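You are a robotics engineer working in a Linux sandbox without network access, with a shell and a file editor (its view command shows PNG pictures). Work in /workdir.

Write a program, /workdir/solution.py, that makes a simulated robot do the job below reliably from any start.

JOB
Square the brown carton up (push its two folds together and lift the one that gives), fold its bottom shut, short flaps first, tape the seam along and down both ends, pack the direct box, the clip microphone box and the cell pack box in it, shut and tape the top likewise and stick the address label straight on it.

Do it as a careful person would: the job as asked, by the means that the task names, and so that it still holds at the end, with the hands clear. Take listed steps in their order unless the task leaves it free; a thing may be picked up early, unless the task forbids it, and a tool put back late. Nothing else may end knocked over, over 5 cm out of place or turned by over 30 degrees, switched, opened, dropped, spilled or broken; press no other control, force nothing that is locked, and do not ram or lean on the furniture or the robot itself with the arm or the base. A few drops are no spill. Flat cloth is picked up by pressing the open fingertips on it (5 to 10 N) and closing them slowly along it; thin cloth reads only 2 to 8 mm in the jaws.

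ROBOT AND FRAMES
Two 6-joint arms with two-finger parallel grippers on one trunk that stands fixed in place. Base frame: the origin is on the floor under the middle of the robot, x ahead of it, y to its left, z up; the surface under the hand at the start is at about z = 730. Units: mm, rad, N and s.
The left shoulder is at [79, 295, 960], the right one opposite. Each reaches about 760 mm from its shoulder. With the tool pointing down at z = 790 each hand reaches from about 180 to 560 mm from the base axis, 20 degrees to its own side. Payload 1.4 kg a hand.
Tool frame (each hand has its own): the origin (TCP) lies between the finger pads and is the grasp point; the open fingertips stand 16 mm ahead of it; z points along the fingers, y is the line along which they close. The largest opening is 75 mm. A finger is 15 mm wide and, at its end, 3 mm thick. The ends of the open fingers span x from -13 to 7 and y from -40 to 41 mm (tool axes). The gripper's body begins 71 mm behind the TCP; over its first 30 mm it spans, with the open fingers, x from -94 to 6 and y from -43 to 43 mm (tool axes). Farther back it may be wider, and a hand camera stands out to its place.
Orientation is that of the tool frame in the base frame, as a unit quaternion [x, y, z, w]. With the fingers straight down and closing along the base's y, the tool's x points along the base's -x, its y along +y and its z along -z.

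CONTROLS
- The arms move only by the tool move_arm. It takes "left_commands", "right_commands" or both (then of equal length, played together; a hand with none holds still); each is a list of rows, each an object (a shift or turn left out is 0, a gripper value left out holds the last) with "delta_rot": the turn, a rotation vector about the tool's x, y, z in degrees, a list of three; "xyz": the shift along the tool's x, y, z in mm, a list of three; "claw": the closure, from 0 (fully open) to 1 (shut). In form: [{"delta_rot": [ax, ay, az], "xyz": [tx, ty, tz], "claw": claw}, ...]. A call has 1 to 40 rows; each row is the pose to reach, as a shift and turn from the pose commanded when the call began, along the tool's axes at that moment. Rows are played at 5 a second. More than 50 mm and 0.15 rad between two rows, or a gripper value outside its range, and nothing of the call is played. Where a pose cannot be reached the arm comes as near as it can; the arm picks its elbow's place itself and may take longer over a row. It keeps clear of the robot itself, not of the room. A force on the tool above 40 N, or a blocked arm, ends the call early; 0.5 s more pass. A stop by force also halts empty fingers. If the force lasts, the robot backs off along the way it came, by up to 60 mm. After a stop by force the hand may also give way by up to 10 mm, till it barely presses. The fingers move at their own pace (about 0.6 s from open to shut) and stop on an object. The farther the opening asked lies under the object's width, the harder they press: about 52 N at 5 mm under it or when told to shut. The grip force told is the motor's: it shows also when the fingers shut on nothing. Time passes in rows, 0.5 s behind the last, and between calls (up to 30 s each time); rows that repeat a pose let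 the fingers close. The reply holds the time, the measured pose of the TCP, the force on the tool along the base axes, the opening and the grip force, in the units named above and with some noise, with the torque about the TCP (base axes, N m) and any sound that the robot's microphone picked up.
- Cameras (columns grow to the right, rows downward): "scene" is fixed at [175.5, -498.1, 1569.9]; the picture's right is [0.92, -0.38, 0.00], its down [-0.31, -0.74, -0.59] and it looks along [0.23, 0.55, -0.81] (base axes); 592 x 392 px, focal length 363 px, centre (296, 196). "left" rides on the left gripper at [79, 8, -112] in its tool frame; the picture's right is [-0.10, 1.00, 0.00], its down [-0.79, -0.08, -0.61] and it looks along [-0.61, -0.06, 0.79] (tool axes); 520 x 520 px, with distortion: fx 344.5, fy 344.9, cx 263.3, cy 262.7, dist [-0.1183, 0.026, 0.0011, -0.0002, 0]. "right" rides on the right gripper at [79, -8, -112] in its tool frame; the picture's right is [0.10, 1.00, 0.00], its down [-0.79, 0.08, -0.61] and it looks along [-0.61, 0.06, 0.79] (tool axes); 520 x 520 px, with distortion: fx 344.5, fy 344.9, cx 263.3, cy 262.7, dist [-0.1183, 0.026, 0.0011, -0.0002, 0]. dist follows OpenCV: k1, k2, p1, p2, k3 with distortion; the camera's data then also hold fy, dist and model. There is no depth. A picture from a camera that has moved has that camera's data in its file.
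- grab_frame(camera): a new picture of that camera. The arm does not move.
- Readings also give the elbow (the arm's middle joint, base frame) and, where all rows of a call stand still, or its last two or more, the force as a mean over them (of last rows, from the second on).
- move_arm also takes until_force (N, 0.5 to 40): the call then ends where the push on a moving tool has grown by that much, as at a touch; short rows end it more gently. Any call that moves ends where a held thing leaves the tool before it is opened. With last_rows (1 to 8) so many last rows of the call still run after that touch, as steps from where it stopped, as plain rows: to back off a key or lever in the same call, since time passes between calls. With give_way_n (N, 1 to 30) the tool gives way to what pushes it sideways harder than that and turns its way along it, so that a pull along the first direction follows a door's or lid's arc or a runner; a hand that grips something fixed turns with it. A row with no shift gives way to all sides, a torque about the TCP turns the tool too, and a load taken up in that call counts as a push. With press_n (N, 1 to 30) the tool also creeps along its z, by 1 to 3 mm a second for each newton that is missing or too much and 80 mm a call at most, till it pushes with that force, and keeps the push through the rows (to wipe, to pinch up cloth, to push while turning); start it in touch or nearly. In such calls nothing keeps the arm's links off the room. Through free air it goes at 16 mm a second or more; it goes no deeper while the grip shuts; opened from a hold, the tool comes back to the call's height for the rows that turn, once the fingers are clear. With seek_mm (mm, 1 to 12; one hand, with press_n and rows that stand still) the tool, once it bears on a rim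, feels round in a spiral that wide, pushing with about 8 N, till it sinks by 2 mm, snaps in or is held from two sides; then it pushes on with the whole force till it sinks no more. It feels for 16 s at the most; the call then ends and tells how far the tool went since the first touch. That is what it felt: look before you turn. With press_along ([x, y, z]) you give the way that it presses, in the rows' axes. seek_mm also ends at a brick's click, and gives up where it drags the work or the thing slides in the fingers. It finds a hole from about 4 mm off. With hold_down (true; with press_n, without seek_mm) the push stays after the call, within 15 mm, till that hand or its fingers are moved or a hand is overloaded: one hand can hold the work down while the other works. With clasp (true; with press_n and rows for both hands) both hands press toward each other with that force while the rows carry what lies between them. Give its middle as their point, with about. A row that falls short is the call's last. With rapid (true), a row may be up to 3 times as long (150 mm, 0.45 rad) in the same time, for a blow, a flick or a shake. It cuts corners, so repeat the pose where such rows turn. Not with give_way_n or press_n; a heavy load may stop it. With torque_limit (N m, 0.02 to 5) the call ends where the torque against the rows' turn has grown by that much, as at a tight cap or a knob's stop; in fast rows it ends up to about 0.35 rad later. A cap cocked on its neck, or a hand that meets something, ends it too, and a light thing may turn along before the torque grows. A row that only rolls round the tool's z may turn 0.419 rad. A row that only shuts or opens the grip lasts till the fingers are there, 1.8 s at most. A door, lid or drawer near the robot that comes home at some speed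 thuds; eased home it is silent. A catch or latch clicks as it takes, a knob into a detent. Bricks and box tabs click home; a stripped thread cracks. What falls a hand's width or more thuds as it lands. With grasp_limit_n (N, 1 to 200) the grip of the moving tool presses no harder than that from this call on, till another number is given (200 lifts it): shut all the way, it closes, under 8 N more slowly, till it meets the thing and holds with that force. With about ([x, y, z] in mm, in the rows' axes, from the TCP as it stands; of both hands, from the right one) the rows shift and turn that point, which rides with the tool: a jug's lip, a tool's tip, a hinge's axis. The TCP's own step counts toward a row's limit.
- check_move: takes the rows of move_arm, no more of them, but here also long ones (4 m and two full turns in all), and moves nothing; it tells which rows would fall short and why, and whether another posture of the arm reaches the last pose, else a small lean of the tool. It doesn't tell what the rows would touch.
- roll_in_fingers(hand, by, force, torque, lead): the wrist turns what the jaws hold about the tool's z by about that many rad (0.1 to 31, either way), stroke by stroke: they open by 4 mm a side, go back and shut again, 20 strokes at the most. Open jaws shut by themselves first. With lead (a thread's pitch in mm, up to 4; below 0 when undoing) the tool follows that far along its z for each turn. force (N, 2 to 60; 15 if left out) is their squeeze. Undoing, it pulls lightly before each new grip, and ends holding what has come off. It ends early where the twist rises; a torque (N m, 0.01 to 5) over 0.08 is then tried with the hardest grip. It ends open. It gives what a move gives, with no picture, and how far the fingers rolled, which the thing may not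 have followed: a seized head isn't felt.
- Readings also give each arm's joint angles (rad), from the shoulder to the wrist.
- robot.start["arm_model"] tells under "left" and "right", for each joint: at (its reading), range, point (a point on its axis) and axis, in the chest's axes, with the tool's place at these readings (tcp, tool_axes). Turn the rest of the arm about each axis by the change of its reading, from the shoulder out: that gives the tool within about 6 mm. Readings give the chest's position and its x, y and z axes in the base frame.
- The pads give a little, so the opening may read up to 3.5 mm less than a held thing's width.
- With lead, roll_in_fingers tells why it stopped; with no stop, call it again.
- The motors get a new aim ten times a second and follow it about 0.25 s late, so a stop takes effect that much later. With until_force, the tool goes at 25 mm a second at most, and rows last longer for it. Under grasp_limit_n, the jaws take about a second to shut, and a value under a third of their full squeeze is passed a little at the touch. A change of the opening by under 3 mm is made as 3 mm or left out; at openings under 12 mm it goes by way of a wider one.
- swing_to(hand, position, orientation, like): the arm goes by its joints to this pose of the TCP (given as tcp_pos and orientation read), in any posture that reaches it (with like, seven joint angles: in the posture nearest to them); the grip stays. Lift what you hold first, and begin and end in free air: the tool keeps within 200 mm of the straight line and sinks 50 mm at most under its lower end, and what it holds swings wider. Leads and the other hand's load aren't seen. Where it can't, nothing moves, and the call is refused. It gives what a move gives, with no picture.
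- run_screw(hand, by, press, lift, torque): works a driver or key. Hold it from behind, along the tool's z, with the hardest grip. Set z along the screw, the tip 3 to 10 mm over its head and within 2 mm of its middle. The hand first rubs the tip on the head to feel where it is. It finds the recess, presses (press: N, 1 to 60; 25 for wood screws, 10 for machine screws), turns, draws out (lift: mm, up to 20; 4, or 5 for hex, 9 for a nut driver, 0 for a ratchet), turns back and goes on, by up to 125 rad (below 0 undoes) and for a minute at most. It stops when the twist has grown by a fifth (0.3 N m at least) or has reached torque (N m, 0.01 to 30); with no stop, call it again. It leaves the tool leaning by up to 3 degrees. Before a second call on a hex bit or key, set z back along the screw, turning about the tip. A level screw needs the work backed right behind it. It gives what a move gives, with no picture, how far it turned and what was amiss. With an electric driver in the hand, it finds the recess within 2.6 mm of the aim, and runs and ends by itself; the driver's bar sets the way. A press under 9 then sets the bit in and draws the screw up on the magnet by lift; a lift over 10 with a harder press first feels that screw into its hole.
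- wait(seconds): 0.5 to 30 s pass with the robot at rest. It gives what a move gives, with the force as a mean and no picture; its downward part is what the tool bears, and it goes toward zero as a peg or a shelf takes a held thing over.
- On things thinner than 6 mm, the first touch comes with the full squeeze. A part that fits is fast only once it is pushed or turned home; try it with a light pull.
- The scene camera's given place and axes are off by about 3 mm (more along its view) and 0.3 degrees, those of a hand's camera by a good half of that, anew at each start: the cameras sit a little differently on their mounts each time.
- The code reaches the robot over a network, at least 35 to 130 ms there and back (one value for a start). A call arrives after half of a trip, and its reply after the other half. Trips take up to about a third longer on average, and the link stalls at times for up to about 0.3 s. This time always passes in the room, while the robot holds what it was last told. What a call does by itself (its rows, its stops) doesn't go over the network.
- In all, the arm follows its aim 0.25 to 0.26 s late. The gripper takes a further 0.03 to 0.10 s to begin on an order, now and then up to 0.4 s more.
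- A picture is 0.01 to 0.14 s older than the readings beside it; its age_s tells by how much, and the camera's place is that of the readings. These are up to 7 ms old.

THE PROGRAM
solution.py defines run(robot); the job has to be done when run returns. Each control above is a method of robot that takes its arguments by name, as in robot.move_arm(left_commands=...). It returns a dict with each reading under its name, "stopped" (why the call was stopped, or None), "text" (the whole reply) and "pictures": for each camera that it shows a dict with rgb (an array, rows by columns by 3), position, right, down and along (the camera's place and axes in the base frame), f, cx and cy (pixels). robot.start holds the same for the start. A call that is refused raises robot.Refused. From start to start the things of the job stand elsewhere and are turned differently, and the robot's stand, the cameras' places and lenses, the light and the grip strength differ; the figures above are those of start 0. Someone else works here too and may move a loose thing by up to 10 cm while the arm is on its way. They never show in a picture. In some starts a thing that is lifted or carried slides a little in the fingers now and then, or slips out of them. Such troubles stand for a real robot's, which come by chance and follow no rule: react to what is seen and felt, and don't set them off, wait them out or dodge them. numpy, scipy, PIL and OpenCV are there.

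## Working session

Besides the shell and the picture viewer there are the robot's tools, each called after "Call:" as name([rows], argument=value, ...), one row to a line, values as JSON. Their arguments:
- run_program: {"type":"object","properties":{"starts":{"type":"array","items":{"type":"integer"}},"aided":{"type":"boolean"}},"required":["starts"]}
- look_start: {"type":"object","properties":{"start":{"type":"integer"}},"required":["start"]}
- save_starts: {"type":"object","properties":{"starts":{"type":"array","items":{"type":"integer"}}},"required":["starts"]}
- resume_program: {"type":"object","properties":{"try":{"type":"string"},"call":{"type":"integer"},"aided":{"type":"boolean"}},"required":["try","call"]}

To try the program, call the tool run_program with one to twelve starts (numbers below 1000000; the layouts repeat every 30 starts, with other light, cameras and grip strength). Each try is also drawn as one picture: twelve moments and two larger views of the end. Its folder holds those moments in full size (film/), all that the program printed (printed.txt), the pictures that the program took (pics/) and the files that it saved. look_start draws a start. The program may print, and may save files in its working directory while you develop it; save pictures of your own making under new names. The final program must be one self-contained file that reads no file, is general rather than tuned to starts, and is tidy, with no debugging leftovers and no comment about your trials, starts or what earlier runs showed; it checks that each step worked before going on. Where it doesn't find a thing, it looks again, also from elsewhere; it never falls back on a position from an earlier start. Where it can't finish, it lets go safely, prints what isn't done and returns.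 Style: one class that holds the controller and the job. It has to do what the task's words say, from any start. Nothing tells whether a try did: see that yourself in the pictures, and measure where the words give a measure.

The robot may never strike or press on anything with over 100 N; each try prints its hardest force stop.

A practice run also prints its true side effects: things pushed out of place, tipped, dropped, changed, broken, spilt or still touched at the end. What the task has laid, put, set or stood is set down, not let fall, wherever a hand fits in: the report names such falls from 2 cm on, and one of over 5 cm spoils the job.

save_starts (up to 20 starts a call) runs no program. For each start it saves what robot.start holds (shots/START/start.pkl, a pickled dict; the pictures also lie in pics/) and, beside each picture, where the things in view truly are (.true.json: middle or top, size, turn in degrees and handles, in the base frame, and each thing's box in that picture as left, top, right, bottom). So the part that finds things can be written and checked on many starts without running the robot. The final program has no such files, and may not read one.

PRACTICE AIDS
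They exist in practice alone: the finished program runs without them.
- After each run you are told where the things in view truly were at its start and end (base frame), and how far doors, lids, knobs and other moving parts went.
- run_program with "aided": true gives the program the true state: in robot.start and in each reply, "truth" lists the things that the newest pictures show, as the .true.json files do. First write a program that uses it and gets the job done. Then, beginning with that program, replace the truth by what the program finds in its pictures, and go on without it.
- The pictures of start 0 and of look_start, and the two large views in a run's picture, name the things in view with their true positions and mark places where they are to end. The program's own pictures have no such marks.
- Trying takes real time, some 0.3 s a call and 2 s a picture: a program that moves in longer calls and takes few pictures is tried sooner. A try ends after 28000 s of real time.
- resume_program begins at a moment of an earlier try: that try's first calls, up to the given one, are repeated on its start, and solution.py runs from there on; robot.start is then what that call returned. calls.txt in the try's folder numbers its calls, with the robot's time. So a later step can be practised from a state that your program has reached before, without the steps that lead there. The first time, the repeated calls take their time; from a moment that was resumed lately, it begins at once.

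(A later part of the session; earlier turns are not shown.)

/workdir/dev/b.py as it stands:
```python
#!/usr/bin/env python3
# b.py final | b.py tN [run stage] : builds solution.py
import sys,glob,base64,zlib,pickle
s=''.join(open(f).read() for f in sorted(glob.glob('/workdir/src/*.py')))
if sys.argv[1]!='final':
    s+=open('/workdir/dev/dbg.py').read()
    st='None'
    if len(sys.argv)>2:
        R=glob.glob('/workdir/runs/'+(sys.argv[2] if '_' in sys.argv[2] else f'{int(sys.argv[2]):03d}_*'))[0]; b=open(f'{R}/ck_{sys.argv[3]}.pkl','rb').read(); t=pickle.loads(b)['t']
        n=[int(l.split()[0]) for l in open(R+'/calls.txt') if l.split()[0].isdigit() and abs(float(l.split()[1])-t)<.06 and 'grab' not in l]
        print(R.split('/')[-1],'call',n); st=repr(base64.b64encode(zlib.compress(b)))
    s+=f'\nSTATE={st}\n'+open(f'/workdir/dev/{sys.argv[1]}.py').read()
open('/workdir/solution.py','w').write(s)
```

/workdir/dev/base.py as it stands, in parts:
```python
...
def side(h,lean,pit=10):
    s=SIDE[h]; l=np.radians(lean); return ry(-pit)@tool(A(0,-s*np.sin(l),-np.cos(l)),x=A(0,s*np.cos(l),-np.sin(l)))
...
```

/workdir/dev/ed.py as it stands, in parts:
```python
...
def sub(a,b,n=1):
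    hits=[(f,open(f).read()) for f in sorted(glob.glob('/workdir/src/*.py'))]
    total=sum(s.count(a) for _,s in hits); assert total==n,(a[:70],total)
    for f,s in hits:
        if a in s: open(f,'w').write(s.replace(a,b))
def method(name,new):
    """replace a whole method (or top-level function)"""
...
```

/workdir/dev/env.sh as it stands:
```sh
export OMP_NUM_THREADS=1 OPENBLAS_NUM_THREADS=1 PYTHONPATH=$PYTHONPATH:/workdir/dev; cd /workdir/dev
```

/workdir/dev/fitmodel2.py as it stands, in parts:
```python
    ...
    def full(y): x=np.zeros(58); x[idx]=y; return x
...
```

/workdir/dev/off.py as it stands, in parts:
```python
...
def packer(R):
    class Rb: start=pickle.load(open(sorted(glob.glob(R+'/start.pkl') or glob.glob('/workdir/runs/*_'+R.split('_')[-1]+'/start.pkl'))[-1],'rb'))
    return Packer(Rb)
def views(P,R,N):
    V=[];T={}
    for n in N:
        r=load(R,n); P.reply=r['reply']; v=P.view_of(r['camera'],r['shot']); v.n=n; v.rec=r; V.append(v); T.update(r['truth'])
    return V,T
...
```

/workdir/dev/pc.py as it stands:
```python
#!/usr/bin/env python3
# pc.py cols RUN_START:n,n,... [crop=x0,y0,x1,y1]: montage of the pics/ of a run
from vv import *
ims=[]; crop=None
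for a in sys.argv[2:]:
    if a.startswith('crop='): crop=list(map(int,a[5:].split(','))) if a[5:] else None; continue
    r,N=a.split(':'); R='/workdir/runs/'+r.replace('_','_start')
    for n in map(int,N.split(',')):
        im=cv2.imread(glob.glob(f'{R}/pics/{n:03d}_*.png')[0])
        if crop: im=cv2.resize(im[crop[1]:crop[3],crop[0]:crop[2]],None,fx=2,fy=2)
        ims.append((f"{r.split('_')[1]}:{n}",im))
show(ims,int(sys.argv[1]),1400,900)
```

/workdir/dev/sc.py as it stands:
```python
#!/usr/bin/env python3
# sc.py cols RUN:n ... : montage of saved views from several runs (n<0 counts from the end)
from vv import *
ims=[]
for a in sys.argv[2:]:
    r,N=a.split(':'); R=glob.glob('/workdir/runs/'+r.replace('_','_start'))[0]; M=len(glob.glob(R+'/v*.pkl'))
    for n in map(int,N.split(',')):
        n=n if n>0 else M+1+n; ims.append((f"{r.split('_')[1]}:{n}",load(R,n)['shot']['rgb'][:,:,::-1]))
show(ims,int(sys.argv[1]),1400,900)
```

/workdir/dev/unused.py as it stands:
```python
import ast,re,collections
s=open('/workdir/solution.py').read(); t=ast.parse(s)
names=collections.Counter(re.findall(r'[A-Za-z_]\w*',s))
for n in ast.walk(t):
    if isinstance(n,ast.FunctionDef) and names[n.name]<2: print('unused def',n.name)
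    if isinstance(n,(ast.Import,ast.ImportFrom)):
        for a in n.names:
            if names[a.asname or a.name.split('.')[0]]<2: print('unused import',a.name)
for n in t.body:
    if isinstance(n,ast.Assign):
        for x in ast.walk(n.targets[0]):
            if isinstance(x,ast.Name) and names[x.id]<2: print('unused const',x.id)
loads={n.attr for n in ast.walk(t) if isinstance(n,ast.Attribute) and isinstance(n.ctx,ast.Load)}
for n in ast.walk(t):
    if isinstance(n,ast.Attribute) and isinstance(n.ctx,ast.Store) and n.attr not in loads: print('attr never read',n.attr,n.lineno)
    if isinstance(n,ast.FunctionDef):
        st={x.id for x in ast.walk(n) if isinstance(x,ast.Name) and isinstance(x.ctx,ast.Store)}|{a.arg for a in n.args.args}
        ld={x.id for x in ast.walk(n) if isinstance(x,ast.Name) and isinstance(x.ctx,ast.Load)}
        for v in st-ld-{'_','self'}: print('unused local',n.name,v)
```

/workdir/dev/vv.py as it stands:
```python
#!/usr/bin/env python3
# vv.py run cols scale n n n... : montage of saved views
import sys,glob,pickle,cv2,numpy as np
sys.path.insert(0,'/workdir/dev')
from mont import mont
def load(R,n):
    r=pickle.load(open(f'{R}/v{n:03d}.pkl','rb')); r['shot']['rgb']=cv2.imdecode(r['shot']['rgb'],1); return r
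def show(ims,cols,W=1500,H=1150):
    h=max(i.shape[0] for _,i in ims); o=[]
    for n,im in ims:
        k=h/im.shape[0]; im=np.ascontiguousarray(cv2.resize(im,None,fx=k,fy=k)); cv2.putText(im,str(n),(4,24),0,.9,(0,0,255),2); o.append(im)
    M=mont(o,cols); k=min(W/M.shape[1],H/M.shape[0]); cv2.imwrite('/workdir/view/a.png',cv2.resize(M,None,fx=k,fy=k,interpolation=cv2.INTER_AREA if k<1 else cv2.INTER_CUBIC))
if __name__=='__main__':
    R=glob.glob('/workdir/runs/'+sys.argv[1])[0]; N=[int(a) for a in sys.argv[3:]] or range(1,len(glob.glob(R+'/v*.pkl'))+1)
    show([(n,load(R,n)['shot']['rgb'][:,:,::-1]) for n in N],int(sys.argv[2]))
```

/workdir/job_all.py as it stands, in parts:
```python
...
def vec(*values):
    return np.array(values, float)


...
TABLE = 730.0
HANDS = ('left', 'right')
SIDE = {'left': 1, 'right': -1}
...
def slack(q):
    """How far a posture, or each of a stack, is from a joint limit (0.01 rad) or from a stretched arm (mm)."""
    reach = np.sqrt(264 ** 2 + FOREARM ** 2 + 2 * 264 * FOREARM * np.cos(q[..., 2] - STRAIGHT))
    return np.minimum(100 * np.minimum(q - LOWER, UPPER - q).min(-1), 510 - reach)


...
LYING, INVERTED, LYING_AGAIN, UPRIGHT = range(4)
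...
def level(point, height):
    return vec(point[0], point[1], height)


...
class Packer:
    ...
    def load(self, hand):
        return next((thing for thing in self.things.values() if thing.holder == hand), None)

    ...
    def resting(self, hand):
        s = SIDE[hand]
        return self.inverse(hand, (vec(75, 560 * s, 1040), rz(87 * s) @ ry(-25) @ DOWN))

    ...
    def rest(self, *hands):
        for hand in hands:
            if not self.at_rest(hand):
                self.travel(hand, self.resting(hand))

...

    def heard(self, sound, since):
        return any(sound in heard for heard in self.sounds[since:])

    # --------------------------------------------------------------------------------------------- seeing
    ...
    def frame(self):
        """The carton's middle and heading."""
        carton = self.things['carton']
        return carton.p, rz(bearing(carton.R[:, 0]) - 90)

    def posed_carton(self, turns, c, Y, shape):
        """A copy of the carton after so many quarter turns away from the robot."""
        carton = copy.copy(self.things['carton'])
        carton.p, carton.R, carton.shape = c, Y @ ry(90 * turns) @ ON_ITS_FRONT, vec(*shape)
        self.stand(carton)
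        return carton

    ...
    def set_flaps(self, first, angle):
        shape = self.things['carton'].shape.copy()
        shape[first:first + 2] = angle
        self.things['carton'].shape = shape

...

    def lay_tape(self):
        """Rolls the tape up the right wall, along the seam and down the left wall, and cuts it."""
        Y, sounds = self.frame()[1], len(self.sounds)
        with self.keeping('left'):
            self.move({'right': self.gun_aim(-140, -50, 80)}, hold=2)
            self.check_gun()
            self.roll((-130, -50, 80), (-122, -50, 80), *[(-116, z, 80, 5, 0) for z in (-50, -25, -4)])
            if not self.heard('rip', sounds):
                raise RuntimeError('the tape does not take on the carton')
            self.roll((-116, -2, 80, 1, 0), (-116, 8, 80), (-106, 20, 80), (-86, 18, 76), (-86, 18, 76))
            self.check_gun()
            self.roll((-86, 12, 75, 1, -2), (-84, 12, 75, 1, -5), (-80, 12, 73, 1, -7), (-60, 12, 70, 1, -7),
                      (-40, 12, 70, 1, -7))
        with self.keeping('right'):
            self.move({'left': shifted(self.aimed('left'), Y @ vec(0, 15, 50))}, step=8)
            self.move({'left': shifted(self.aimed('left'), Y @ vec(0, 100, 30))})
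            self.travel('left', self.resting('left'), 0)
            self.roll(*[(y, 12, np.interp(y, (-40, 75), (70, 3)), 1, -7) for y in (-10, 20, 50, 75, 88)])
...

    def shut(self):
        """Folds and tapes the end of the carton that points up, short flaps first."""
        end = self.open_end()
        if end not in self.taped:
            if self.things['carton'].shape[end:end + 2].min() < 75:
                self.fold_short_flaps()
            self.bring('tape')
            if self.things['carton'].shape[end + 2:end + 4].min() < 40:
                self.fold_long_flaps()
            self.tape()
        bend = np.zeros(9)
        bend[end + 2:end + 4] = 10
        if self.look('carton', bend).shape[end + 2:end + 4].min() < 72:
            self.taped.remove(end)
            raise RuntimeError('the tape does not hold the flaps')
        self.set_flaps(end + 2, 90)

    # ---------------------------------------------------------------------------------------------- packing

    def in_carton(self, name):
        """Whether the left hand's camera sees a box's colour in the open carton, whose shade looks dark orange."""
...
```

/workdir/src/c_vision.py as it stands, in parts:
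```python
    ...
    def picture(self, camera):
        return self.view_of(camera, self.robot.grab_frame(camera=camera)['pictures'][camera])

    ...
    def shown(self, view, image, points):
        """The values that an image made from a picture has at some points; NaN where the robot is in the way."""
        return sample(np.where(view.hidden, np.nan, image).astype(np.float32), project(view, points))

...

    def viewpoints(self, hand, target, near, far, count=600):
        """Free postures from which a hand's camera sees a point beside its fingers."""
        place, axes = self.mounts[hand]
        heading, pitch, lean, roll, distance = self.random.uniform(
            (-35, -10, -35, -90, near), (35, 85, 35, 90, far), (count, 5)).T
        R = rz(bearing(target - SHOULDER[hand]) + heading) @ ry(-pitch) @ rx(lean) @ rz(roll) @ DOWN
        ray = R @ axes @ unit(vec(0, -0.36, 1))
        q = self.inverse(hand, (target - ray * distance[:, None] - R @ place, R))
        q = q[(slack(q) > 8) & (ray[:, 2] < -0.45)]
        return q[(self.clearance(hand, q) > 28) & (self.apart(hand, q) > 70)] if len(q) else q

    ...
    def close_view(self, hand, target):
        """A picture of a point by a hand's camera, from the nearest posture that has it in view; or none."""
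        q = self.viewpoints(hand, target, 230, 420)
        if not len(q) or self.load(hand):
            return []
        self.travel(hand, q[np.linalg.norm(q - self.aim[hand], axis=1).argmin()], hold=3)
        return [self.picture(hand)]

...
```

```bash
. /workdir/dev/env.sh; python3 sc.py 4 103_122:111,112 103_128:88,89 103_141:116,117 103_120:81,82; cd ../runs; for s in 122 128 141 120; do echo == $s; sed -n '/lay_tape/,$p' 103_start$s/log.txt | grep "roll (1[12]" | cut -c1-140 | head -12; done
```

```text
== 122
[591]   roll (119, 6) (0 119 7) true(4 113 5) C(431 -114 851)y4 b91/90/90/90 t?/-0/-0/? 
[592]   roll (120, -12) (1 122 -8) true(3 117 -11) C(431 -114 851)y4 b91/90/90/90 t?/-0/-0/? 
[593]   roll (116, -12) (2 119 -15) true(5 116 -17) C(431 -115 851)y4 b91/90/90/90 t?/-0/-0/? rip
[594]   roll (116, -14) (-2 113 -15) true(4 116 -17) C(431 -120 851)y6 b91/90/90/90 t?/-0/-0/? 
[596]   roll (116, -25) (0 113 -22) true(7 115 -24) C(431 -120 851)y6 b91/90/90/90 t?/-0/-0/? rip
[597]   roll (116, -40) (2 113 -39) true(10 116 -42) C(431 -121 851)y6 b91/90/90/90 t?/-0/-0/? 
[598]   roll (116, -55) (2 113 -55) true(9 116 -58) C(431 -121 851)y6 b91/90/90/90 t?/-0/-0/? rip
[600]   roll (119, -55) (2 119 -56) true(11 119 -61) C(431 -121 851)y6 b91/90/90/90 t?/-0/-0/? 
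[610]   roll (126, -55) (4 124 -57) true(14 121 -61) C(429 -118 851)y6 b90/90/90/90 t?/?/-0/? 
== 128
[547]   roll (119, 6) (0 117 5) true(2 112 8) C(419 -139 851)y0 b90/90/90/90 t?/?/?/? 
[549]   roll (120, -12) (1 121 -11) true(3 117 -8) C(419 -139 851)y0 b90/90/90/90 t?/?/?/? 
[550]   roll (116, -12) (4 119 -12) true(5 117 -10) C(419 -140 851)y0 b90/90/90/90 t?/?/?/? rip
[551]   roll (116, -14) (-1 114 -13) true(4 117 -10) C(418 -144 851)y0 b90/90/90/90 t?/?/?/? 
[552]   roll (116, -25) (0 114 -21) true(2 116 -17) C(418 -144 851)y0 b90/90/90/90 t?/?/?/? 
[554]   roll (116, -40) (1 113 -39) true(6 117 -35) C(418 -144 851)y0 b90/90/90/90 t?/?/?/? rip
[555]   roll (116, -55) (2 113 -53) true(4 116 -49) C(419 -144 851)y0 b90/90/90/90 t?/?/?/? rip
[557]   roll (119, -55) (2 119 -59) true(5 119 -56) C(418 -144 851)y0 b90/90/90/90 t?/?/?/? 
[568]   roll (126, -55) (2 126 -58) true(6 123 -57) C(417 -141 851)y1 b90/90/90/90 t?/?/?/? 
== 141
[647]   roll (119, 6) (-1 118 7) true(5 117 9) C(427 -126 851)y4 b91/90/90/90 t0/?/-0/? 
[648]   roll (120, -12) (1 120 -9) true(6 119 -8) C(427 -126 851)y4 b91/90/90/90 t0/?/-0/? 
[650]   roll (116, -12) (1 115 -14) true(4 116 -13) C(427 -126 851)y4 b91/90/90/90 t0/?/-0/? rip
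[651]   roll (116, -14) (0 113 -13) true(5 116 -12) C(428 -128 851)y4 b91/90/90/90 t0/?/-0/? 
[652]   roll (116, -25) (1 112 -24) true(4 115 -21) C(428 -128 851)y4 b91/90/90/90 t0/?/-0/? rip
[653]   roll (116, -40) (1 112 -41) true(5 117 -40) C(428 -129 851)y4 b91/90/90/90 t0/?/-0/? 
[654]   roll (116, -55) (2 111 -55) true(5 117 -55) C(428 -129 851)y4 b91/90/90/90 t0/?/-0/? rip
[656]   roll (119, -55) (3 118 -56) true(8 120 -53) C(428 -129 851)y4 b91/90/90/90 t0/?/-0/? 
[666]   roll (126, -55) (3 126 -56) true(12 124 -55) C(424 -125 851)y4 b91/90/90/90 t0/?/-0/? 
== 120
[507]   roll (119, 6) (0 117 5) true(7 112 5) C(430 -148 851)y3 b90/90/90/90 t?/?/0/1 
[508]   roll (120, -12) (3 120 -11) true(11 116 -9) C(430 -148 851)y3 b90/90/90/90 t?/?/0/1 
[510]   roll (116, -12) (4 118 -13) true(10 118 -14) C(430 -149 851)y3 b90/90/90/90 t?/?/0/1 rip
[511]   roll (116, -14) (0 114 -13) true(9 116 -13) C(430 -152 851)y3 b90/90/90/90 t?/?/0/1 
[512]   roll (116, -25) (1 114 -23) true(10 116 -22) C(430 -152 851)y3 b90/90/90/90 t?/?/0/1 rip
[514]   roll (116, -40) (1 113 -39) true(10 116 -40) C(430 -152 851)y3 b90/90/90/90 t?/?/0/1 
[515]   roll (116, -55) (1 114 -54) true(9 116 -53) C(430 -152 851)y3 b90/90/90/90 t?/?/0/1 rip
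[516]   roll (119, -55) (2 118 -56) true(10 117 -56) C(430 -152 851)y3 b90/90/90/90 t?/?/0/1 
[528]   roll (126, -55) (2 127 -56) true(11 125 -59) C(428 -150 851)y3 b90/90/90/90 t?/?/0/1 
```

View /workdir/view/a.png

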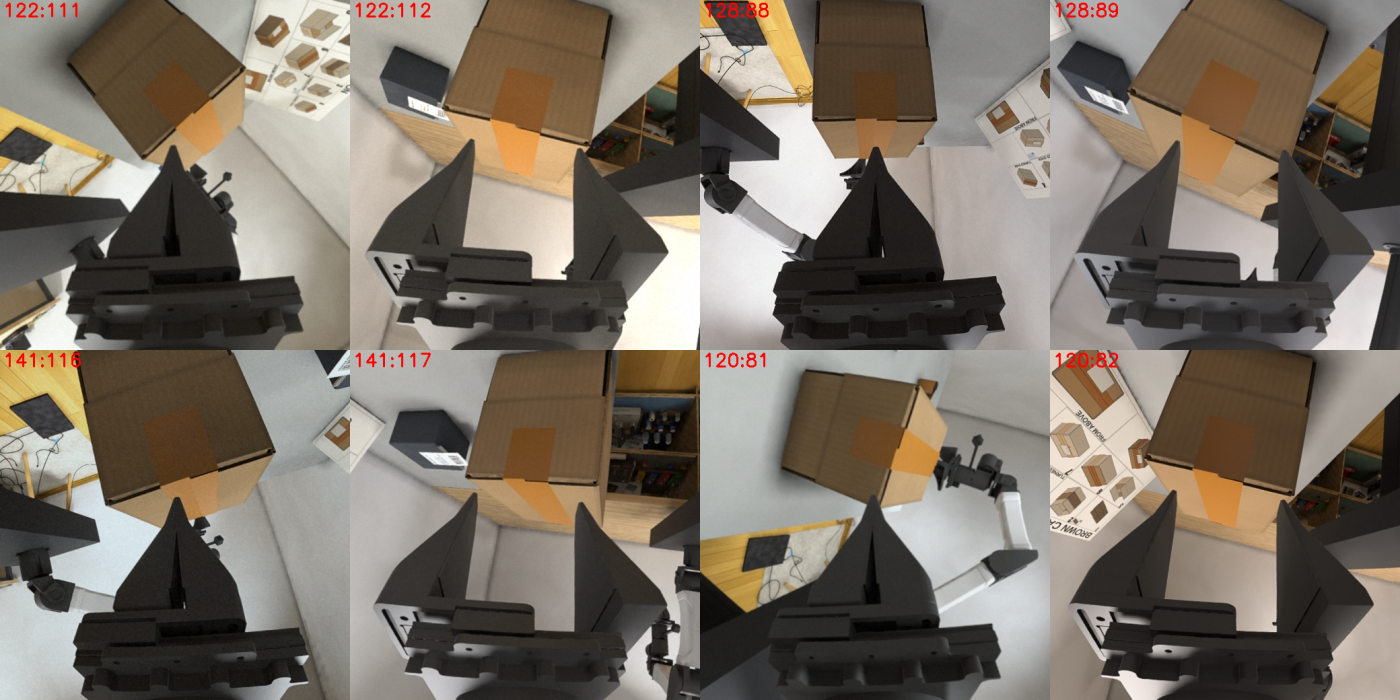

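```bash
. /workdir/dev/env.sh; python3 pc.py 3 102_122:379 102_141:375 102_128:430; for s in 122 141 128; do echo == $s; cat ../runs/102_start$s/printed.txt; done; sed -n 318,380p ../runs/102_start122/calls.txt | tr '\n' ';'
```

```text
== 122
The label is 0 degrees off the line of the seam.
The carton is packed, shut, taped and labelled.
== 141
Trying to make room: the cell pack box does not follow the fingertips.
Trying to make room: the cell pack box does not follow the fingertips.
The label is 0 degrees off the line of the seam.
The carton is packed, shut, taped and labelled.
== 128
Trying to make room: the fingers have missed the cell pack box.
Trying to shut and tape the bottom: the tape does not take on the carton.
The label is 0 degrees off the line of the seam.
The carton is packed, shut, taped and labelled.
318 577.3 s move_arm;319 578.4 s move_arm;320 579.6 s move_arm;321 581.0 s move_arm;322 582.1 s move_arm;323 583.3 s move_arm;324 584.5 s move_arm;325 585.8 s move_arm;326 587.0 s move_arm;327 587.7 s move_arm;328 589.5 s move_arm;329 596.7 s move_arm;330 598.5 s move_arm;331 600.2 s move_arm;332 602.3 s move_arm;333 603.8 s move_arm;334 604.6 s swing_to;335 612.8 s move_arm;336 612.8 s grab_frame;337 612.9 s grab_frame;338 614.7 s move_arm;339 616.5 s move_arm;340 618.9 s move_arm;341 620.2 s move_arm;342 620.3 s grab_frame;343 620.4 s grab_frame;344 620.5 s grab_frame;345 627.3 s move_arm;346 633.1 s move_arm;347 633.2 s grab_frame;348 633.2 s grab_frame;349 633.3 s grab_frame;350 634.8 s move_arm;351 635.8 s move_arm;352 637.9 s move_arm;353 639.3 s move_arm;354 641.1 s move_arm;355 642.6 s move_arm;356 643.8 s move_arm;357 645.0 s move_arm;358 645.0 s grab_frame;359 645.1 s grab_frame;360 645.2 s grab_frame;361 646.6 s move_arm;362 647.6 s move_arm;363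 650.0 s move_arm;364 655.3 s move_arm;365 656.9 s move_arm;366 658.7 s move_arm;367 660.6 s move_arm;368 660.7 s grab_frame;369 660.8 s grab_frame;370 660.8 s grab_frame;371 666.3 s move_arm;372 671.1 s move_arm;373 671.2 s grab_frame;374 671.3 s grab_frame;375 673.5 s move_arm;376 677.1 s move_arm;377 679.2 s move_arm;378 682.8 s move_arm;379 684.2 s move_arm;380 685.5 s move_arm;
```

View /workdir/view/a.png

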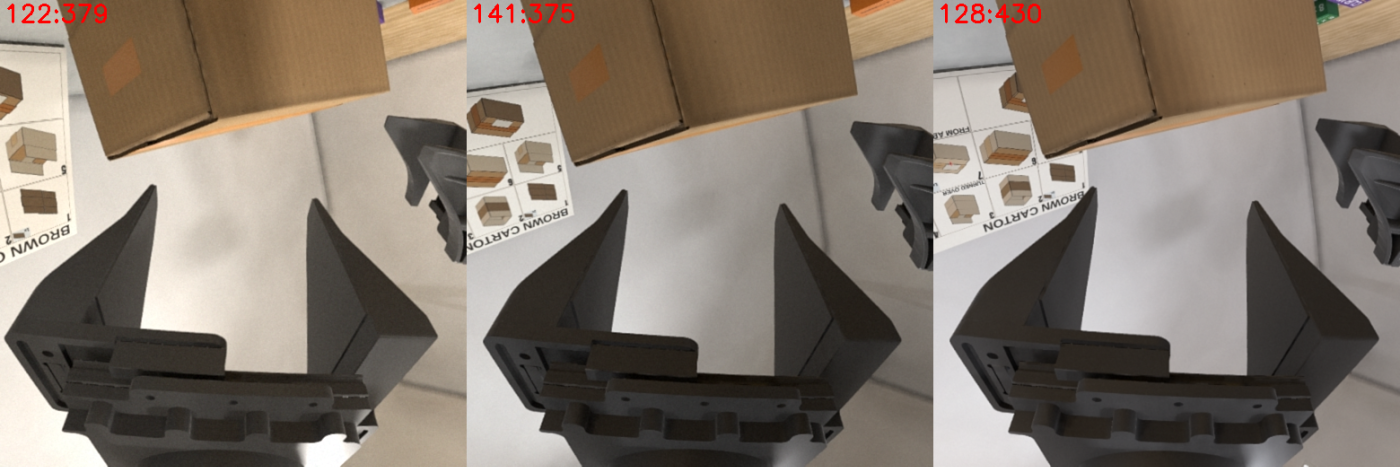

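```bash
. /workdir/dev/env.sh; cp -r ../src ../src_bak8; grep -n "def shown" -A8 ../src/*.py; grep -n "def frame" -A8 ../src/*.py; grep -n "close_view" ../src/*.py; cat ed.py; cat off.py | head -40
```

```text
../src/c_vision.py:269:    def shown(self, view, image, points):
../src/c_vision.py-270-        """The values that an image made from a picture has at some points; NaN where the robot is in the way."""
../src/c_vision.py-271-        return sample(np.where(view.hidden, np.nan, image).astype(np.float32), project(view, points))
../src/c_vision.py-272-
../src/c_vision.py-273-    def label_brightness(self, views, R):
../src/c_vision.py-274-        """How bright the place is where the label lies on a feeder that has these axes; 0 if it is hidden."""
../src/c_vision.py-275-        points = self.things['feeder'].p + lattice(part(LABEL_ON_FEEDER + (0, 5, 0), (20, 21, 0)), 6) @ R.T
../src/c_vision.py-276-        values = np.concatenate([self.shown(view, view.hsv[..., 2], points) for view in views])
../src/c_vision.py-277-        return np.nanmedian(values) if np.isfinite(values).sum() > 15 else 0
../src/d_stations.py:4:    def frame(self):
../src/d_stations.py-5-        """The carton's middle and heading."""
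../src/d_stations.py-6-        carton = self.things['carton']
../src/d_stations.py-7-        return carton.p, rz(bearing(carton.R[:, 0]) - 90)
../src/d_stations.py-8-
../src/d_stations.py-9-    def posed_carton(self, turns, c, Y, shape):
../src/d_stations.py-10-        """A copy of the carton after so many quarter turns away from the robot."""
../src/d_stations.py-11-        carton = copy.copy(self.things['carton'])
../src/d_stations.py-12-        carton.p, carton.R, carton.shape = c, Y @ ry(90 * turns) @ ON_ITS_FRONT, vec(*shape)
../src/c_vision.py:364:    def close_view(self, hand, target):
../src/c_vision.py:376:            views += self.close_view(hand, target)
import glob
def sub(a,b,n=1):
    hits=[(f,open(f).read()) for f in sorted(glob.glob('/workdir/src/*.py'))]
    total=sum(s.count(a) for _,s in hits); assert total==n,(a[:70],total)
    for f,s in hits:
        if a in s: open(f,'w').write(s.replace(a,b))
def method(name,new):
    """replace a whole method (or top-level function)"""
    import re
    for f in sorted(glob.glob('/workdir/src/*.py')):
        s=open(f).read(); m=re.search(r'^( *)def '+name+r'\(.*\n(?:(?:\1 +.*|)\n)*',s,re.M)
        if m:
            old=m.group(0); tail=old[len(old.rstrip('\n')):]
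            open(f,'w').write(s[:m.start()]+(new.strip('\n')+tail if new else '')+s[m.end():]); return
    raise KeyError(name)
# offline helpers: load the source and saved views
import sys,glob,pickle,cv2,numpy as np,time,copy
sys.path.insert(0,'/workdir/dev')
from vv import load,show
exec(compile(''.join(open(f).read() for f in sorted(glob.glob('/workdir/src/*.py'))),'/workdir/job_all.py','exec'))
open('/workdir/job_all.py','w').write(''.join(open(f).read() for f in sorted(glob.glob('/workdir/src/*.py'))))
np.set_printoptions(suppress=True,linewidth=200,precision=1)
def packer(R):
    class Rb: start=pickle.load(open(sorted(glob.glob(R+'/start.pkl') or glob.glob('/workdir/runs/*_'+R.split('_')[-1]+'/start.pkl'))[-1],'rb'))
    return Packer(Rb)
def views(P,R,N):
    V=[];T={}
    for n in N:
        r=load(R,n); P.reply=r['reply']; v=P.view_of(r['camera'],r['shot']); v.n=n; v.rec=r; V.append(v); T.update(r['truth'])
    return V,T
def draw(P,v,things=None,colour=None):
    im=cv2.cvtColor(v.hsv,cv2.COLOR_HSV2BGR); im=np.clip(im*170,0,255)
    if colour: im=.3*im+tint(v,colour)[...,None]*170
    im[v.hidden>0]=im[v.hidden>0]*.6+(60,0,0); im=cv2.resize(im.astype('u1'),None,fx=2,fy=2)
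    for t in (things if things is not None else list(P.things.values())+([P.table] if P.table else [])):
        for p in outline(v,t,4)[3]: cv2.circle(im,tuple(int(a) for a in (p*2+.5)*8),8,(0,0,255),-1,shift=3)
    return im
NAMES={'gun':'blue tape gun','feeder':'label feeder','leaflet':'carton leaflet',**{n:n for n in BOXES}}
def carton_truth(T):
    a=90
    for n,f in(('left wall',lambda v:v),('right wall',lambda v:v),('back wall',lambda v:180-v)):
        if 'brown carton '+n in T: a=f(T['brown carton '+n]['now'])
    e=vec(-cos(a),sin(a),0); W={'front':-70*e,'back':70*e,'left':vec(100,0,0),'right':vec(-100,0,0)}; M=[];Q=[]
    for w,m in W.items():
        t=T.get('brown carton' if w=='front' else f'brown carton {w} wall')
        if t: M.append(m+{'front':vec(0,-2,0),'back':vec(0,2,0),'left':2*np.cross(e,UP),'right':-2*np.cross(e,UP)}[w]); Q.append(t['centre'])
        for end,sg in(('top',1),('bottom',-1)):
            t=T.get(f'brown carton {w} {end} flap')
            if t: M.append(m+{'front':vec(0,-2,0),'back':vec(0,2,0),'left':2*np.cross(e,UP),'right':-2*np.cross(e,UP)}[w]+vec(0,0,sg*(51 if w in('front','back') else 47))); Q.append(t['pivot'])
    M=np.array(M);Q=np.array(Q,float)
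    if len(M)<3: return None
    R=Rotation.align_vectors(Q-Q.mean(0),M-M.mean(0))[0].as_matrix(); return Q.mean(0)-R@M.mean(0),R,a
def upgrade(P):
    for n,t in P.things.items():
        for k,v in vars(new_thing(n,t.colour,t.parts,t.p[2]-TABLE)).items(): vars(t).setdefault(k,v)
```

```bash
. /workdir/dev/env.sh; cat > /tmp/e.py <<'EOF'
from ed import *
sub('''    def viewpoints(self, hand, target, near, far, count=600):
        """Free postures from which a hand's camera sees a point beside its fingers."""
        place, axes = self.mounts[hand]
        heading, pitch, lean, roll, distance = self.random.uniform(
            (-35, -10, -35, -90, near), (35, 85, 35, 90, far), (count, 5)).T
''','''    def viewpoints(self, hand, target, near, far, side=None):
        """Free postures from which a hand's camera sees a point beside its fingers, if need be from a given side."""
        place, axes = self.mounts[hand]
        heading, pitch, lean, roll, distance = self.random.uniform(
            (-35, -10, -35, -90, near), (35, 85, 35, 90, far), (600 if side is None else 4000, 5)).T
''')
sub('''        q = q[(slack(q) > 8) & (ray[:, 2] < -0.45)]
''','''        q = q[(slack(q) > 8) & (ray[:, 2] < -0.45) & (side is None or ray @ side < -0.65)]
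''')
sub('''    def close_view(self, hand, target):''','''    def close_view(self, hand, target, side=None):''')
sub('''self.viewpoints(hand, target, 230, 420)''','''self.viewpoints(hand, target, 230, 420, side)''')
sub('''    def lay_tape(self):
        """Rolls the tape up the right wall, along the seam and down the left wall, and cuts it."""
        Y, sounds = self.frame()[1], len(self.sounds)
''','''    def start_tape(self):
        """Rolls the tape up the right wall, and once more and harder if too little is heard to come off the roll."""
        sounds = len(self.sounds)
        for push in (7, 8.5):
            self.roll((-130, -50, 80), (-122, -50, 80), *[(-116, z, 80, push, 0) for z in (-50, -35, -20, -4)])
            if self.heard('rip', sounds) > 1 or push > 7:
                break
            self.roll((-116, -4, 80, 1, 0), (-124, -10, 80), (-126, -30, 80))
        if not self.heard('rip', sounds):
            raise RuntimeError('the tape does not take on the carton')

    def lay_tape(self):
        """Rolls the tape up the right wall, along the seam and down the left wall, and cuts it."""
        Y = self.frame()[1]
''')
sub('''            self.roll((-130, -50, 80), (-122, -50, 80), *[(-116, z, 80, 5, 0) for z in (-50, -25, -4)])
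            if not self.heard('rip', sounds):
                raise RuntimeError('the tape does not take on the carton')
''','''            self.start_tape()
''')
sub('''    def heard(self, sound, since):
        return any(sound in heard for heard in self.sounds[since:])''','''    def heard(self, sound, since):
        """How often a sound was heard from a call on."""
        return sum(heard.count(sound) for heard in self.sounds[since:])''')
sub('''    def shut(self):
''','''    def tape_is_whole(self, hand):
        """Looks whether any card is bare from the middle of the seam to the end on a hand's side and down that end."""
        (c, Y), s = self.frame(), SIDE[hand]
        line = [(s * y, 54) for y in range(0, 97, 8)] + [(s * 104, z) for z in range(46, 21, -6)]
        points = c + np.array([[(x, y, z) for x in (-8, 0, 8, -58, -48, 48, 58)] for y, z in line]) @ Y.T
        deeper = np.full(len(line), np.nan)
        for _ in range(3):
            for view in self.close_view(hand, c + Y @ vec(0, s * 104, 50), s * Y[:, 1]):
                saturation = self.shown(view, view.hsv[..., 1], points)
                deeper = np.fmax(deeper, np.median(saturation[:, :3], 1) - np.median(saturation[:, 3:], 1))
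            self.rest(hand)
            whole = (deeper < 0.06).sum() < 2
            if whole and np.isfinite(deeper[-10:]).all():
                break
        return whole

    def shut(self):
''')
sub('''        self.set_flaps(end + 2, 90)
''' if False else '''            raise RuntimeError('the tape does not hold the flaps')
        self.set_flaps(end + 2, 90)
''','''            raise RuntimeError('the tape does not hold the flaps')
        self.set_flaps(end + 2, 90)
        if not all(self.tape_is_whole(hand) for hand in ('right', 'left')):
            self.taped.remove(end)
            raise RuntimeError('the tape has a gap')
''')
EOF
cp /tmp/e.py e_tab.py; python3 e_tab.py; grep -n "viewpoints(" ../src/*.py; grep -n "self.heard(" ../src/*.py
cat > tabtest.py <<'EOF'
from off import *
np.set_printoptions(precision=2)
for s,N in ((122,(111,112)),(128,(88,89)),(141,(116,117)),(120,(81,82))):
    R=f'/workdir/runs/103_start{s}'; P=packer(R)
    for n in N:
        r=load(R,n); P.error=r['error']; P.things=r['things']; V,T=views(P,R,[n]); v=V[0]; hand=v.camera
        (c,Y),k=P.frame(),SIDE[hand]
        line=[(k*y,54) for y in range(0,97,8)]+[(k*104,z) for z in range(46,-40,-6)]
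        pts=c+np.array([[(x,y,z) for x in (-8,0,8,-58,-48,48,58)] for y,z in line])@Y.T
        S=P.shown(v,v.hsv[...,1],pts); print(s,hand,(100*(np.median(S[:,:3],1)-np.median(S[:,3:],1))).round().tolist())
        P.aim={h:P.resting(h) for h in HANDS}
        cnt=[len(P.viewpoints(hand,c+Y@vec(0,k*104,50),230,420,k*Y[:,1]))]
        P.things['carton']=P.posed_carton(UPRIGHT,level(c,TABLE+53),Y,np.full(9,90.)); c=P.frame()[0]
        t=time.time(); cnt.append(len(P.viewpoints(hand,c+Y@vec(0,k*104,50),230,420,k*Y[:,1]))); print('   views',cnt,round(time.time()-t,2))
EOF
python3 tabtest.py
```

```text
../src/c_vision.py:285:    def viewpoints(self, hand, target, near, far, side=None):
../src/c_vision.py:307:                q = self.viewpoints(hand, vec(x, y, TABLE), 280, 450)
../src/c_vision.py:366:        q = self.viewpoints(hand, target, 230, 420, side)
../src/g_tape.py:62:            if self.heard('rip', sounds) > 1 or push > 7:
../src/g_tape.py:65:        if not self.heard('rip', sounds):
../src/g_tape.py:89:            laid = self.heard('rip', sounds)
../src/g_tape.py:93:            if not self.heard('snap', sounds):
../src/g_tape.py:95:        if not (laid and self.heard('snap', sounds)):
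122 left [nan, nan, nan, nan, nan, nan, nan, nan, nan, nan, nan, nan, nan, 24.0, 22.0, 19.0, 19.0, 18.0, 20.0, 19.0, 18.0, 20.0, 16.0, 0.0, -1.0, 1.0, -0.0, -0.0]
   views [269, 333] 0.06
122 right [nan, nan, nan, nan, nan, nan, nan, nan, 27.0, nan, nan, nan, nan, 23.0, 22.0, 22.0, 23.0, 23.0, 22.0, 20.0, 22.0, 21.0, 8.0, 1.0, 1.0, 1.0, 1.0, -0.0]
   views [31, 32] 0.01
128 left [nan, nan, nan, nan, nan, nan, 14.0, 15.0, 15.0, 16.0, 16.0, 17.0, 18.0, 24.0, 22.0, 24.0, 20.0, 21.0, 20.0, 20.0, 18.0, 19.0, 15.0, -1.0, -0.0, 1.0, 0.0, 1.0]
   views [248, 307] 0.04
128 right [nan, nan, nan, nan, 23.0, 24.0, 25.0, 25.0, 26.0, 26.0, 27.0, 27.0, nan, nan, 14.0, 16.0, 17.0, 18.0, 20.0, 21.0, 23.0, 24.0, 8.0, 0.0, -1.0, -0.0, 0.0, -1.0]
   views [30, 39] 0.01
141 left [nan, nan, nan, nan, nan, nan, nan, nan, nan, nan, nan, 18.0, 18.0, 25.0, 18.0, 15.0, 12.0, 16.0, 15.0, 16.0, 12.0, 13.0, 14.0, 1.0, 1.0, -2.0, -2.0, -4.0]
   views [258, 324] 0.05
141 right [nan, nan, nan, nan, nan, nan, nan, nan, 28.0, 28.0, 29.0, 29.0, 29.0, 25.0, 24.0, 24.0, 22.0, 25.0, 25.0, 26.0, 27.0, 28.0, 3.0, -1.0, -2.0, -0.0, 0.0, -1.0]
   views [30, 36] 0.01
120 left [nan, nan, nan, nan, 33.0, 32.0, 32.0, 32.0, 32.0, nan, nan, nan, nan, nan, nan, nan, nan, nan, 18.0, 18.0, 16.0, 18.0, 18.0, 0.0, -0.0, -0.0, 0.0, 1.0]
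   views [273, 341] 0.05
120 right [30.0, nan, nan, nan, nan, nan, nan, nan, nan, nan, nan, nan, nan, 15.0, 15.0, 13.0, 15.0, 14.0, 13.0, 15.0, 15.0, 15.0, 1.0, 0.0, 0.0, -0.0, 0.0, -1.0]
   views [24, 28] 0.01
```

```bash
. /workdir/dev/env.sh; cat > e_tab2.py <<'EOF'
from ed import *
method('start_tape','''
    def start_tape(self):
        """Rolls the tape up the right wall, and once more and harder if too little is heard to come off the roll."""
        def upward(push):
            return [(-122, -50, 80)] + [(-116, z, 80, push, 0) for z in (-50, -35, -20, -4)]

        sounds = len(self.sounds)
        self.roll((-130, -50, 80), *upward(7))
        if self.heard('rip', sounds) < 2:
            self.roll((-116, -4, 80, 1, 0), (-124, -10, 80), (-126, -30, 80), *upward(8.5))
        if not self.heard('rip', sounds):
            raise RuntimeError('the tape does not take on the carton')
''')
EOF
python3 e_tab2.py; python3 b.py final; cat dry2.py | head -70; awk 'length>120' ../solution.py; python3 unused.py; python3 -c "import ast;ast.parse(open('/workdir/solution.py').read())"
```

```text
# kinematic dry run of the whole job from saved surveys: python3 dry2.py 'RUNGLOB' [-v]
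from off import *
import traceback
V='-v' in sys.argv
STAGES='take set_down drag raise_fold overfold square tip_by_flap tip_by_clasp slide fold_short_flaps fold_long_flaps bend_flaps_out hold_flaps lay_tape tape pack_box pick_label lay_label label'.split()
def fmt(c,Y): return f"({c[0]:.0f},{c[1]:.0f},{bearing(Y[:,0]):.0f})"
class Dry(Packer):
    def joints(self,hand): return self.aim[hand] if hasattr(self,'worst') else super().joints(hand)
    def where(self): return next((f.name for f in traceback.extract_stack()[::-1] if f.name in STAGES),'-')
    def call(self,*a,**k):
        for t in self.things.values():
            if t.holder: t.p,t.R=compose(self.pose(t.holder),t.grip)
    def note(self,key,v): self.worst[key]=min(self.worst.get(key,99),v)
    def play(self,postures,width=None,hold=0,**o):
        w=self.where(); n=len(next(iter(postures.values())))
        Q={h:np.array(postures[h]) if h in postures else np.tile(self.aim[h],(n,1)) for h in HANDS}
        for h in postures:
            self.aim[h]=postures[h][-1]
            if width and h in width: self.width[h]=float(np.atleast_1d(width[h])[-1])
            if traceback.extract_stack()[-2].name=='move':
                held=[t.name for t in self.things.values() if t.holder]
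                skip=['table','carton',*self.packed]+(['feeder'] if w=='pick_label' else [])+([min([t for t in self.things.values() if t.name in('gun',*BOXES)],key=lambda t:np.linalg.norm(t.p-self.pose(h)[0])).name] if w in('take','set_down','drag') else [])
                cl=self.clearance(h,Q[h],skip); q=Q[h][cl.argmin()]; who=''
                if cl.min()<3:
                    B=self.balls(h,q); G={t.name[:3]:gaps(B,parts_of(t,True)) for t in self.things.values() if t.name not in skip and not t.holder}; G['plat']=gaps(B,PLATFORM); G['self']=cl.min()+.01; who=min(G,key=G.get)
                self.note(w+':'+h[0]+'c'+who,cl.min()+5)
        self.note(w+':arms',ball_gaps(self.balls('left',Q['left'],load=None),self.balls('right',Q['right'],load=None)).min()+ARMS)
        self.call()
    def posture(self,hand,pose):
        s=slack(self.inverse(hand,pose)); self.note(self.where()+":"+hand[0]+"s",s+6)
        return super().posture(hand,pose)
    def glance(self,*a,**k): return True
    def review(self): pass
    def seek(self,n,b=None): return self.things[n]
    def anchor(self,h): pass
    def back_off(self,h): pass
    def find_carton(self): pass
    def check_grip(self,hand): pass
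    def in_carton(self,n): return True
    def label_on_feeder(self,c): return len(c)>1
    def label_on_carton(self): return 0,0
    def holding(self,*a): return True
    def heard(self,s,since): return s=='rip' or self.things['gun'].p[1]>self.frame()[0][1]+200
    def lagging(self,*a): return 0
    def seat_in_folds(self):
        self.approach('carton', lambda: {hand: at_fold(hand, *self.frame(), 10, 60) for hand in HANDS}, FOLD_WIDTH)
        self.move_both(lambda h:at_fold(h,*self.frame(),0,FOLD_HEIGHT[h]),()); self.edge={hand: Packer.spot(self,hand, FOLD_SPOT[hand]) for hand in HANDS}; return self.edge
    def spot(self,h,*a): return self.edge[h] if self.where()=='raise_fold' else super().spot(h,*a)
    def take(self,hand,name,*a): self.ops+=hand[0]+name[0]+name[1]+' '; return super().take(hand,name,*a)
    def slide(self,p): self.ops+='slide '; super().slide(p)
    def tip_by_flap(self,p): self.ops+='fork '; super().tip_by_flap(p)
    def drag(self,n,w,h,f): self.ops+='d'+(fmt(*w[-1]) if n=='carton' else list(h)[0][0]+n[:2]+str((w[-1][0]-w[0][0])[:2].round())); return super().drag(n,w,h,f)
    def __getattr__(self,k): raise AttributeError(k)
ARMS=25
def one(R):
    class Rb: start=pickle.load(open(R+'/start.pkl','rb')); Refused=KeyError
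    P=Dry(Rb); P.worst={}; P.ops=''; P.reply={**P.reply,'right_width':3,'left_width':3,'left_gripper_force':0,'right_gripper_force':0}
    P.error,P.things,P.table,T=pickle.load(open(R+'/survey.pkl','rb')); P.unseen=[part(P.table.p+P.table.R@vec(780,0,0),(100,1500,900),P.table.R)]
    upgrade(P); P.aim={h:P.resting(h) for h in HANDS}; t=time.process_time(); o=''
    for name,step in P.steps()[1:]+[('',P.finish)]:
        try: step()
        except RuntimeError as e: o=f" FAIL {e} {[f.name for f in traceback.extract_tb(e.__traceback__)[1:]]}"; break
    return f"{R.split('start')[-1]:>2} {time.process_time()-t:.0f}s "+' '.join(k[0]+fmt(*v) for k,v in P.stations.items())+' '+P.ops*V+' '.join(f'{k}{v:.0f}' for k,v in P.worst.items() if v<(8 if V else 0))+o
if __name__=='__main__':
    from multiprocessing import Pool
    RR=sorted([r for r in glob.glob('/workdir/runs/'+sys.argv[1]) if glob.glob(r+'/survey.pkl')],key=lambda r:int(r.split('start')[-1])%30)
    for o in (map(one,RR) if len(RR)<2 else Pool(2).imap(one,RR)): print(o,flush=True)
unused def run
unused def __init__
```

```bash
. /workdir/dev/env.sh; python3 - <<'EOF'
s=open('dry2.py').read()
s=s.replace("    def heard(self,s,since): return s=='rip' or","    def picture(self,c): self.ops+='P'+c[0]; return SimpleNamespace(hsv=np.zeros((2,2,3)))\n    def shown(self,v,i,p): return np.zeros(p.shape[:-1])+(np.arange(p.shape[1])<3)\n    def heard(self,s,since): return s=='rip' or")
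s=s.replace("lay_tape tape","lay_tape tape_is_whole tape")
open('dry2.py','w').write(s)
EOF
time python3 dry2.py 'S_start6[2-5]' -v | cut -c1-700
```

```text
62 33s t(422,-119,-3) p(410,45,0) s(440,-124,0) rgu ldi lcl rce lce d(422,-138,96)d(433,-130,38)d(440,-124,-0)fork rgu PrPlfork slide ldi lcl lce slide rgu PrPlrgu fold_long_flaps:ls-13 lay_tape:rs5 lay_tape:rcplat1
63 17s t(422,-146,-3) p(419,45,0) s(440,-160,-6) rgu lcl ldi lce d(440,-160,-6)fork rgu PrPlfork slide ldi lcl lce slide rgu PrPlrgu tip_by_flap:rs6 fold_long_flaps:ls-12
64 27s t(422,-146,-6) p(437,45,0) s(440,-124,0) rgu ldi rce lce d(440,-124,0)fork rgu PrPlfork slide ldi lcl lcl lce slide rgu PrPlrgu fold_long_flaps:ls-10
The label is 0 degrees off the line of the seam.
The label is 0 degrees off the line of the seam.
The label is 0 degrees off the line of the seam.
The label is 0 degrees off the line of the seam.
65 18s t(440,-128,3) p(410,45,0) s(440,-124,0) rgu ldi lce lcl d(440,-124,0)fork rgu PrPlfork slide ldi lcl lce slide rgu PrPlrgu tip_by_flap:rs7 fold_long_flaps:ls-10
real	0m52.107s
user	1m35.613s
sys	0m0.907s
```

```bash
. /workdir/dev/env.sh; python3 b.py final; cp ../solution.py ../final_104.py; tail -5 ../solution.py; wc -l ../solution.py
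```

```text
            print('The carton is packed, shut, taped and labelled.')


def run(robot):
    Packer(robot).work()
2815 ../solution.py
```

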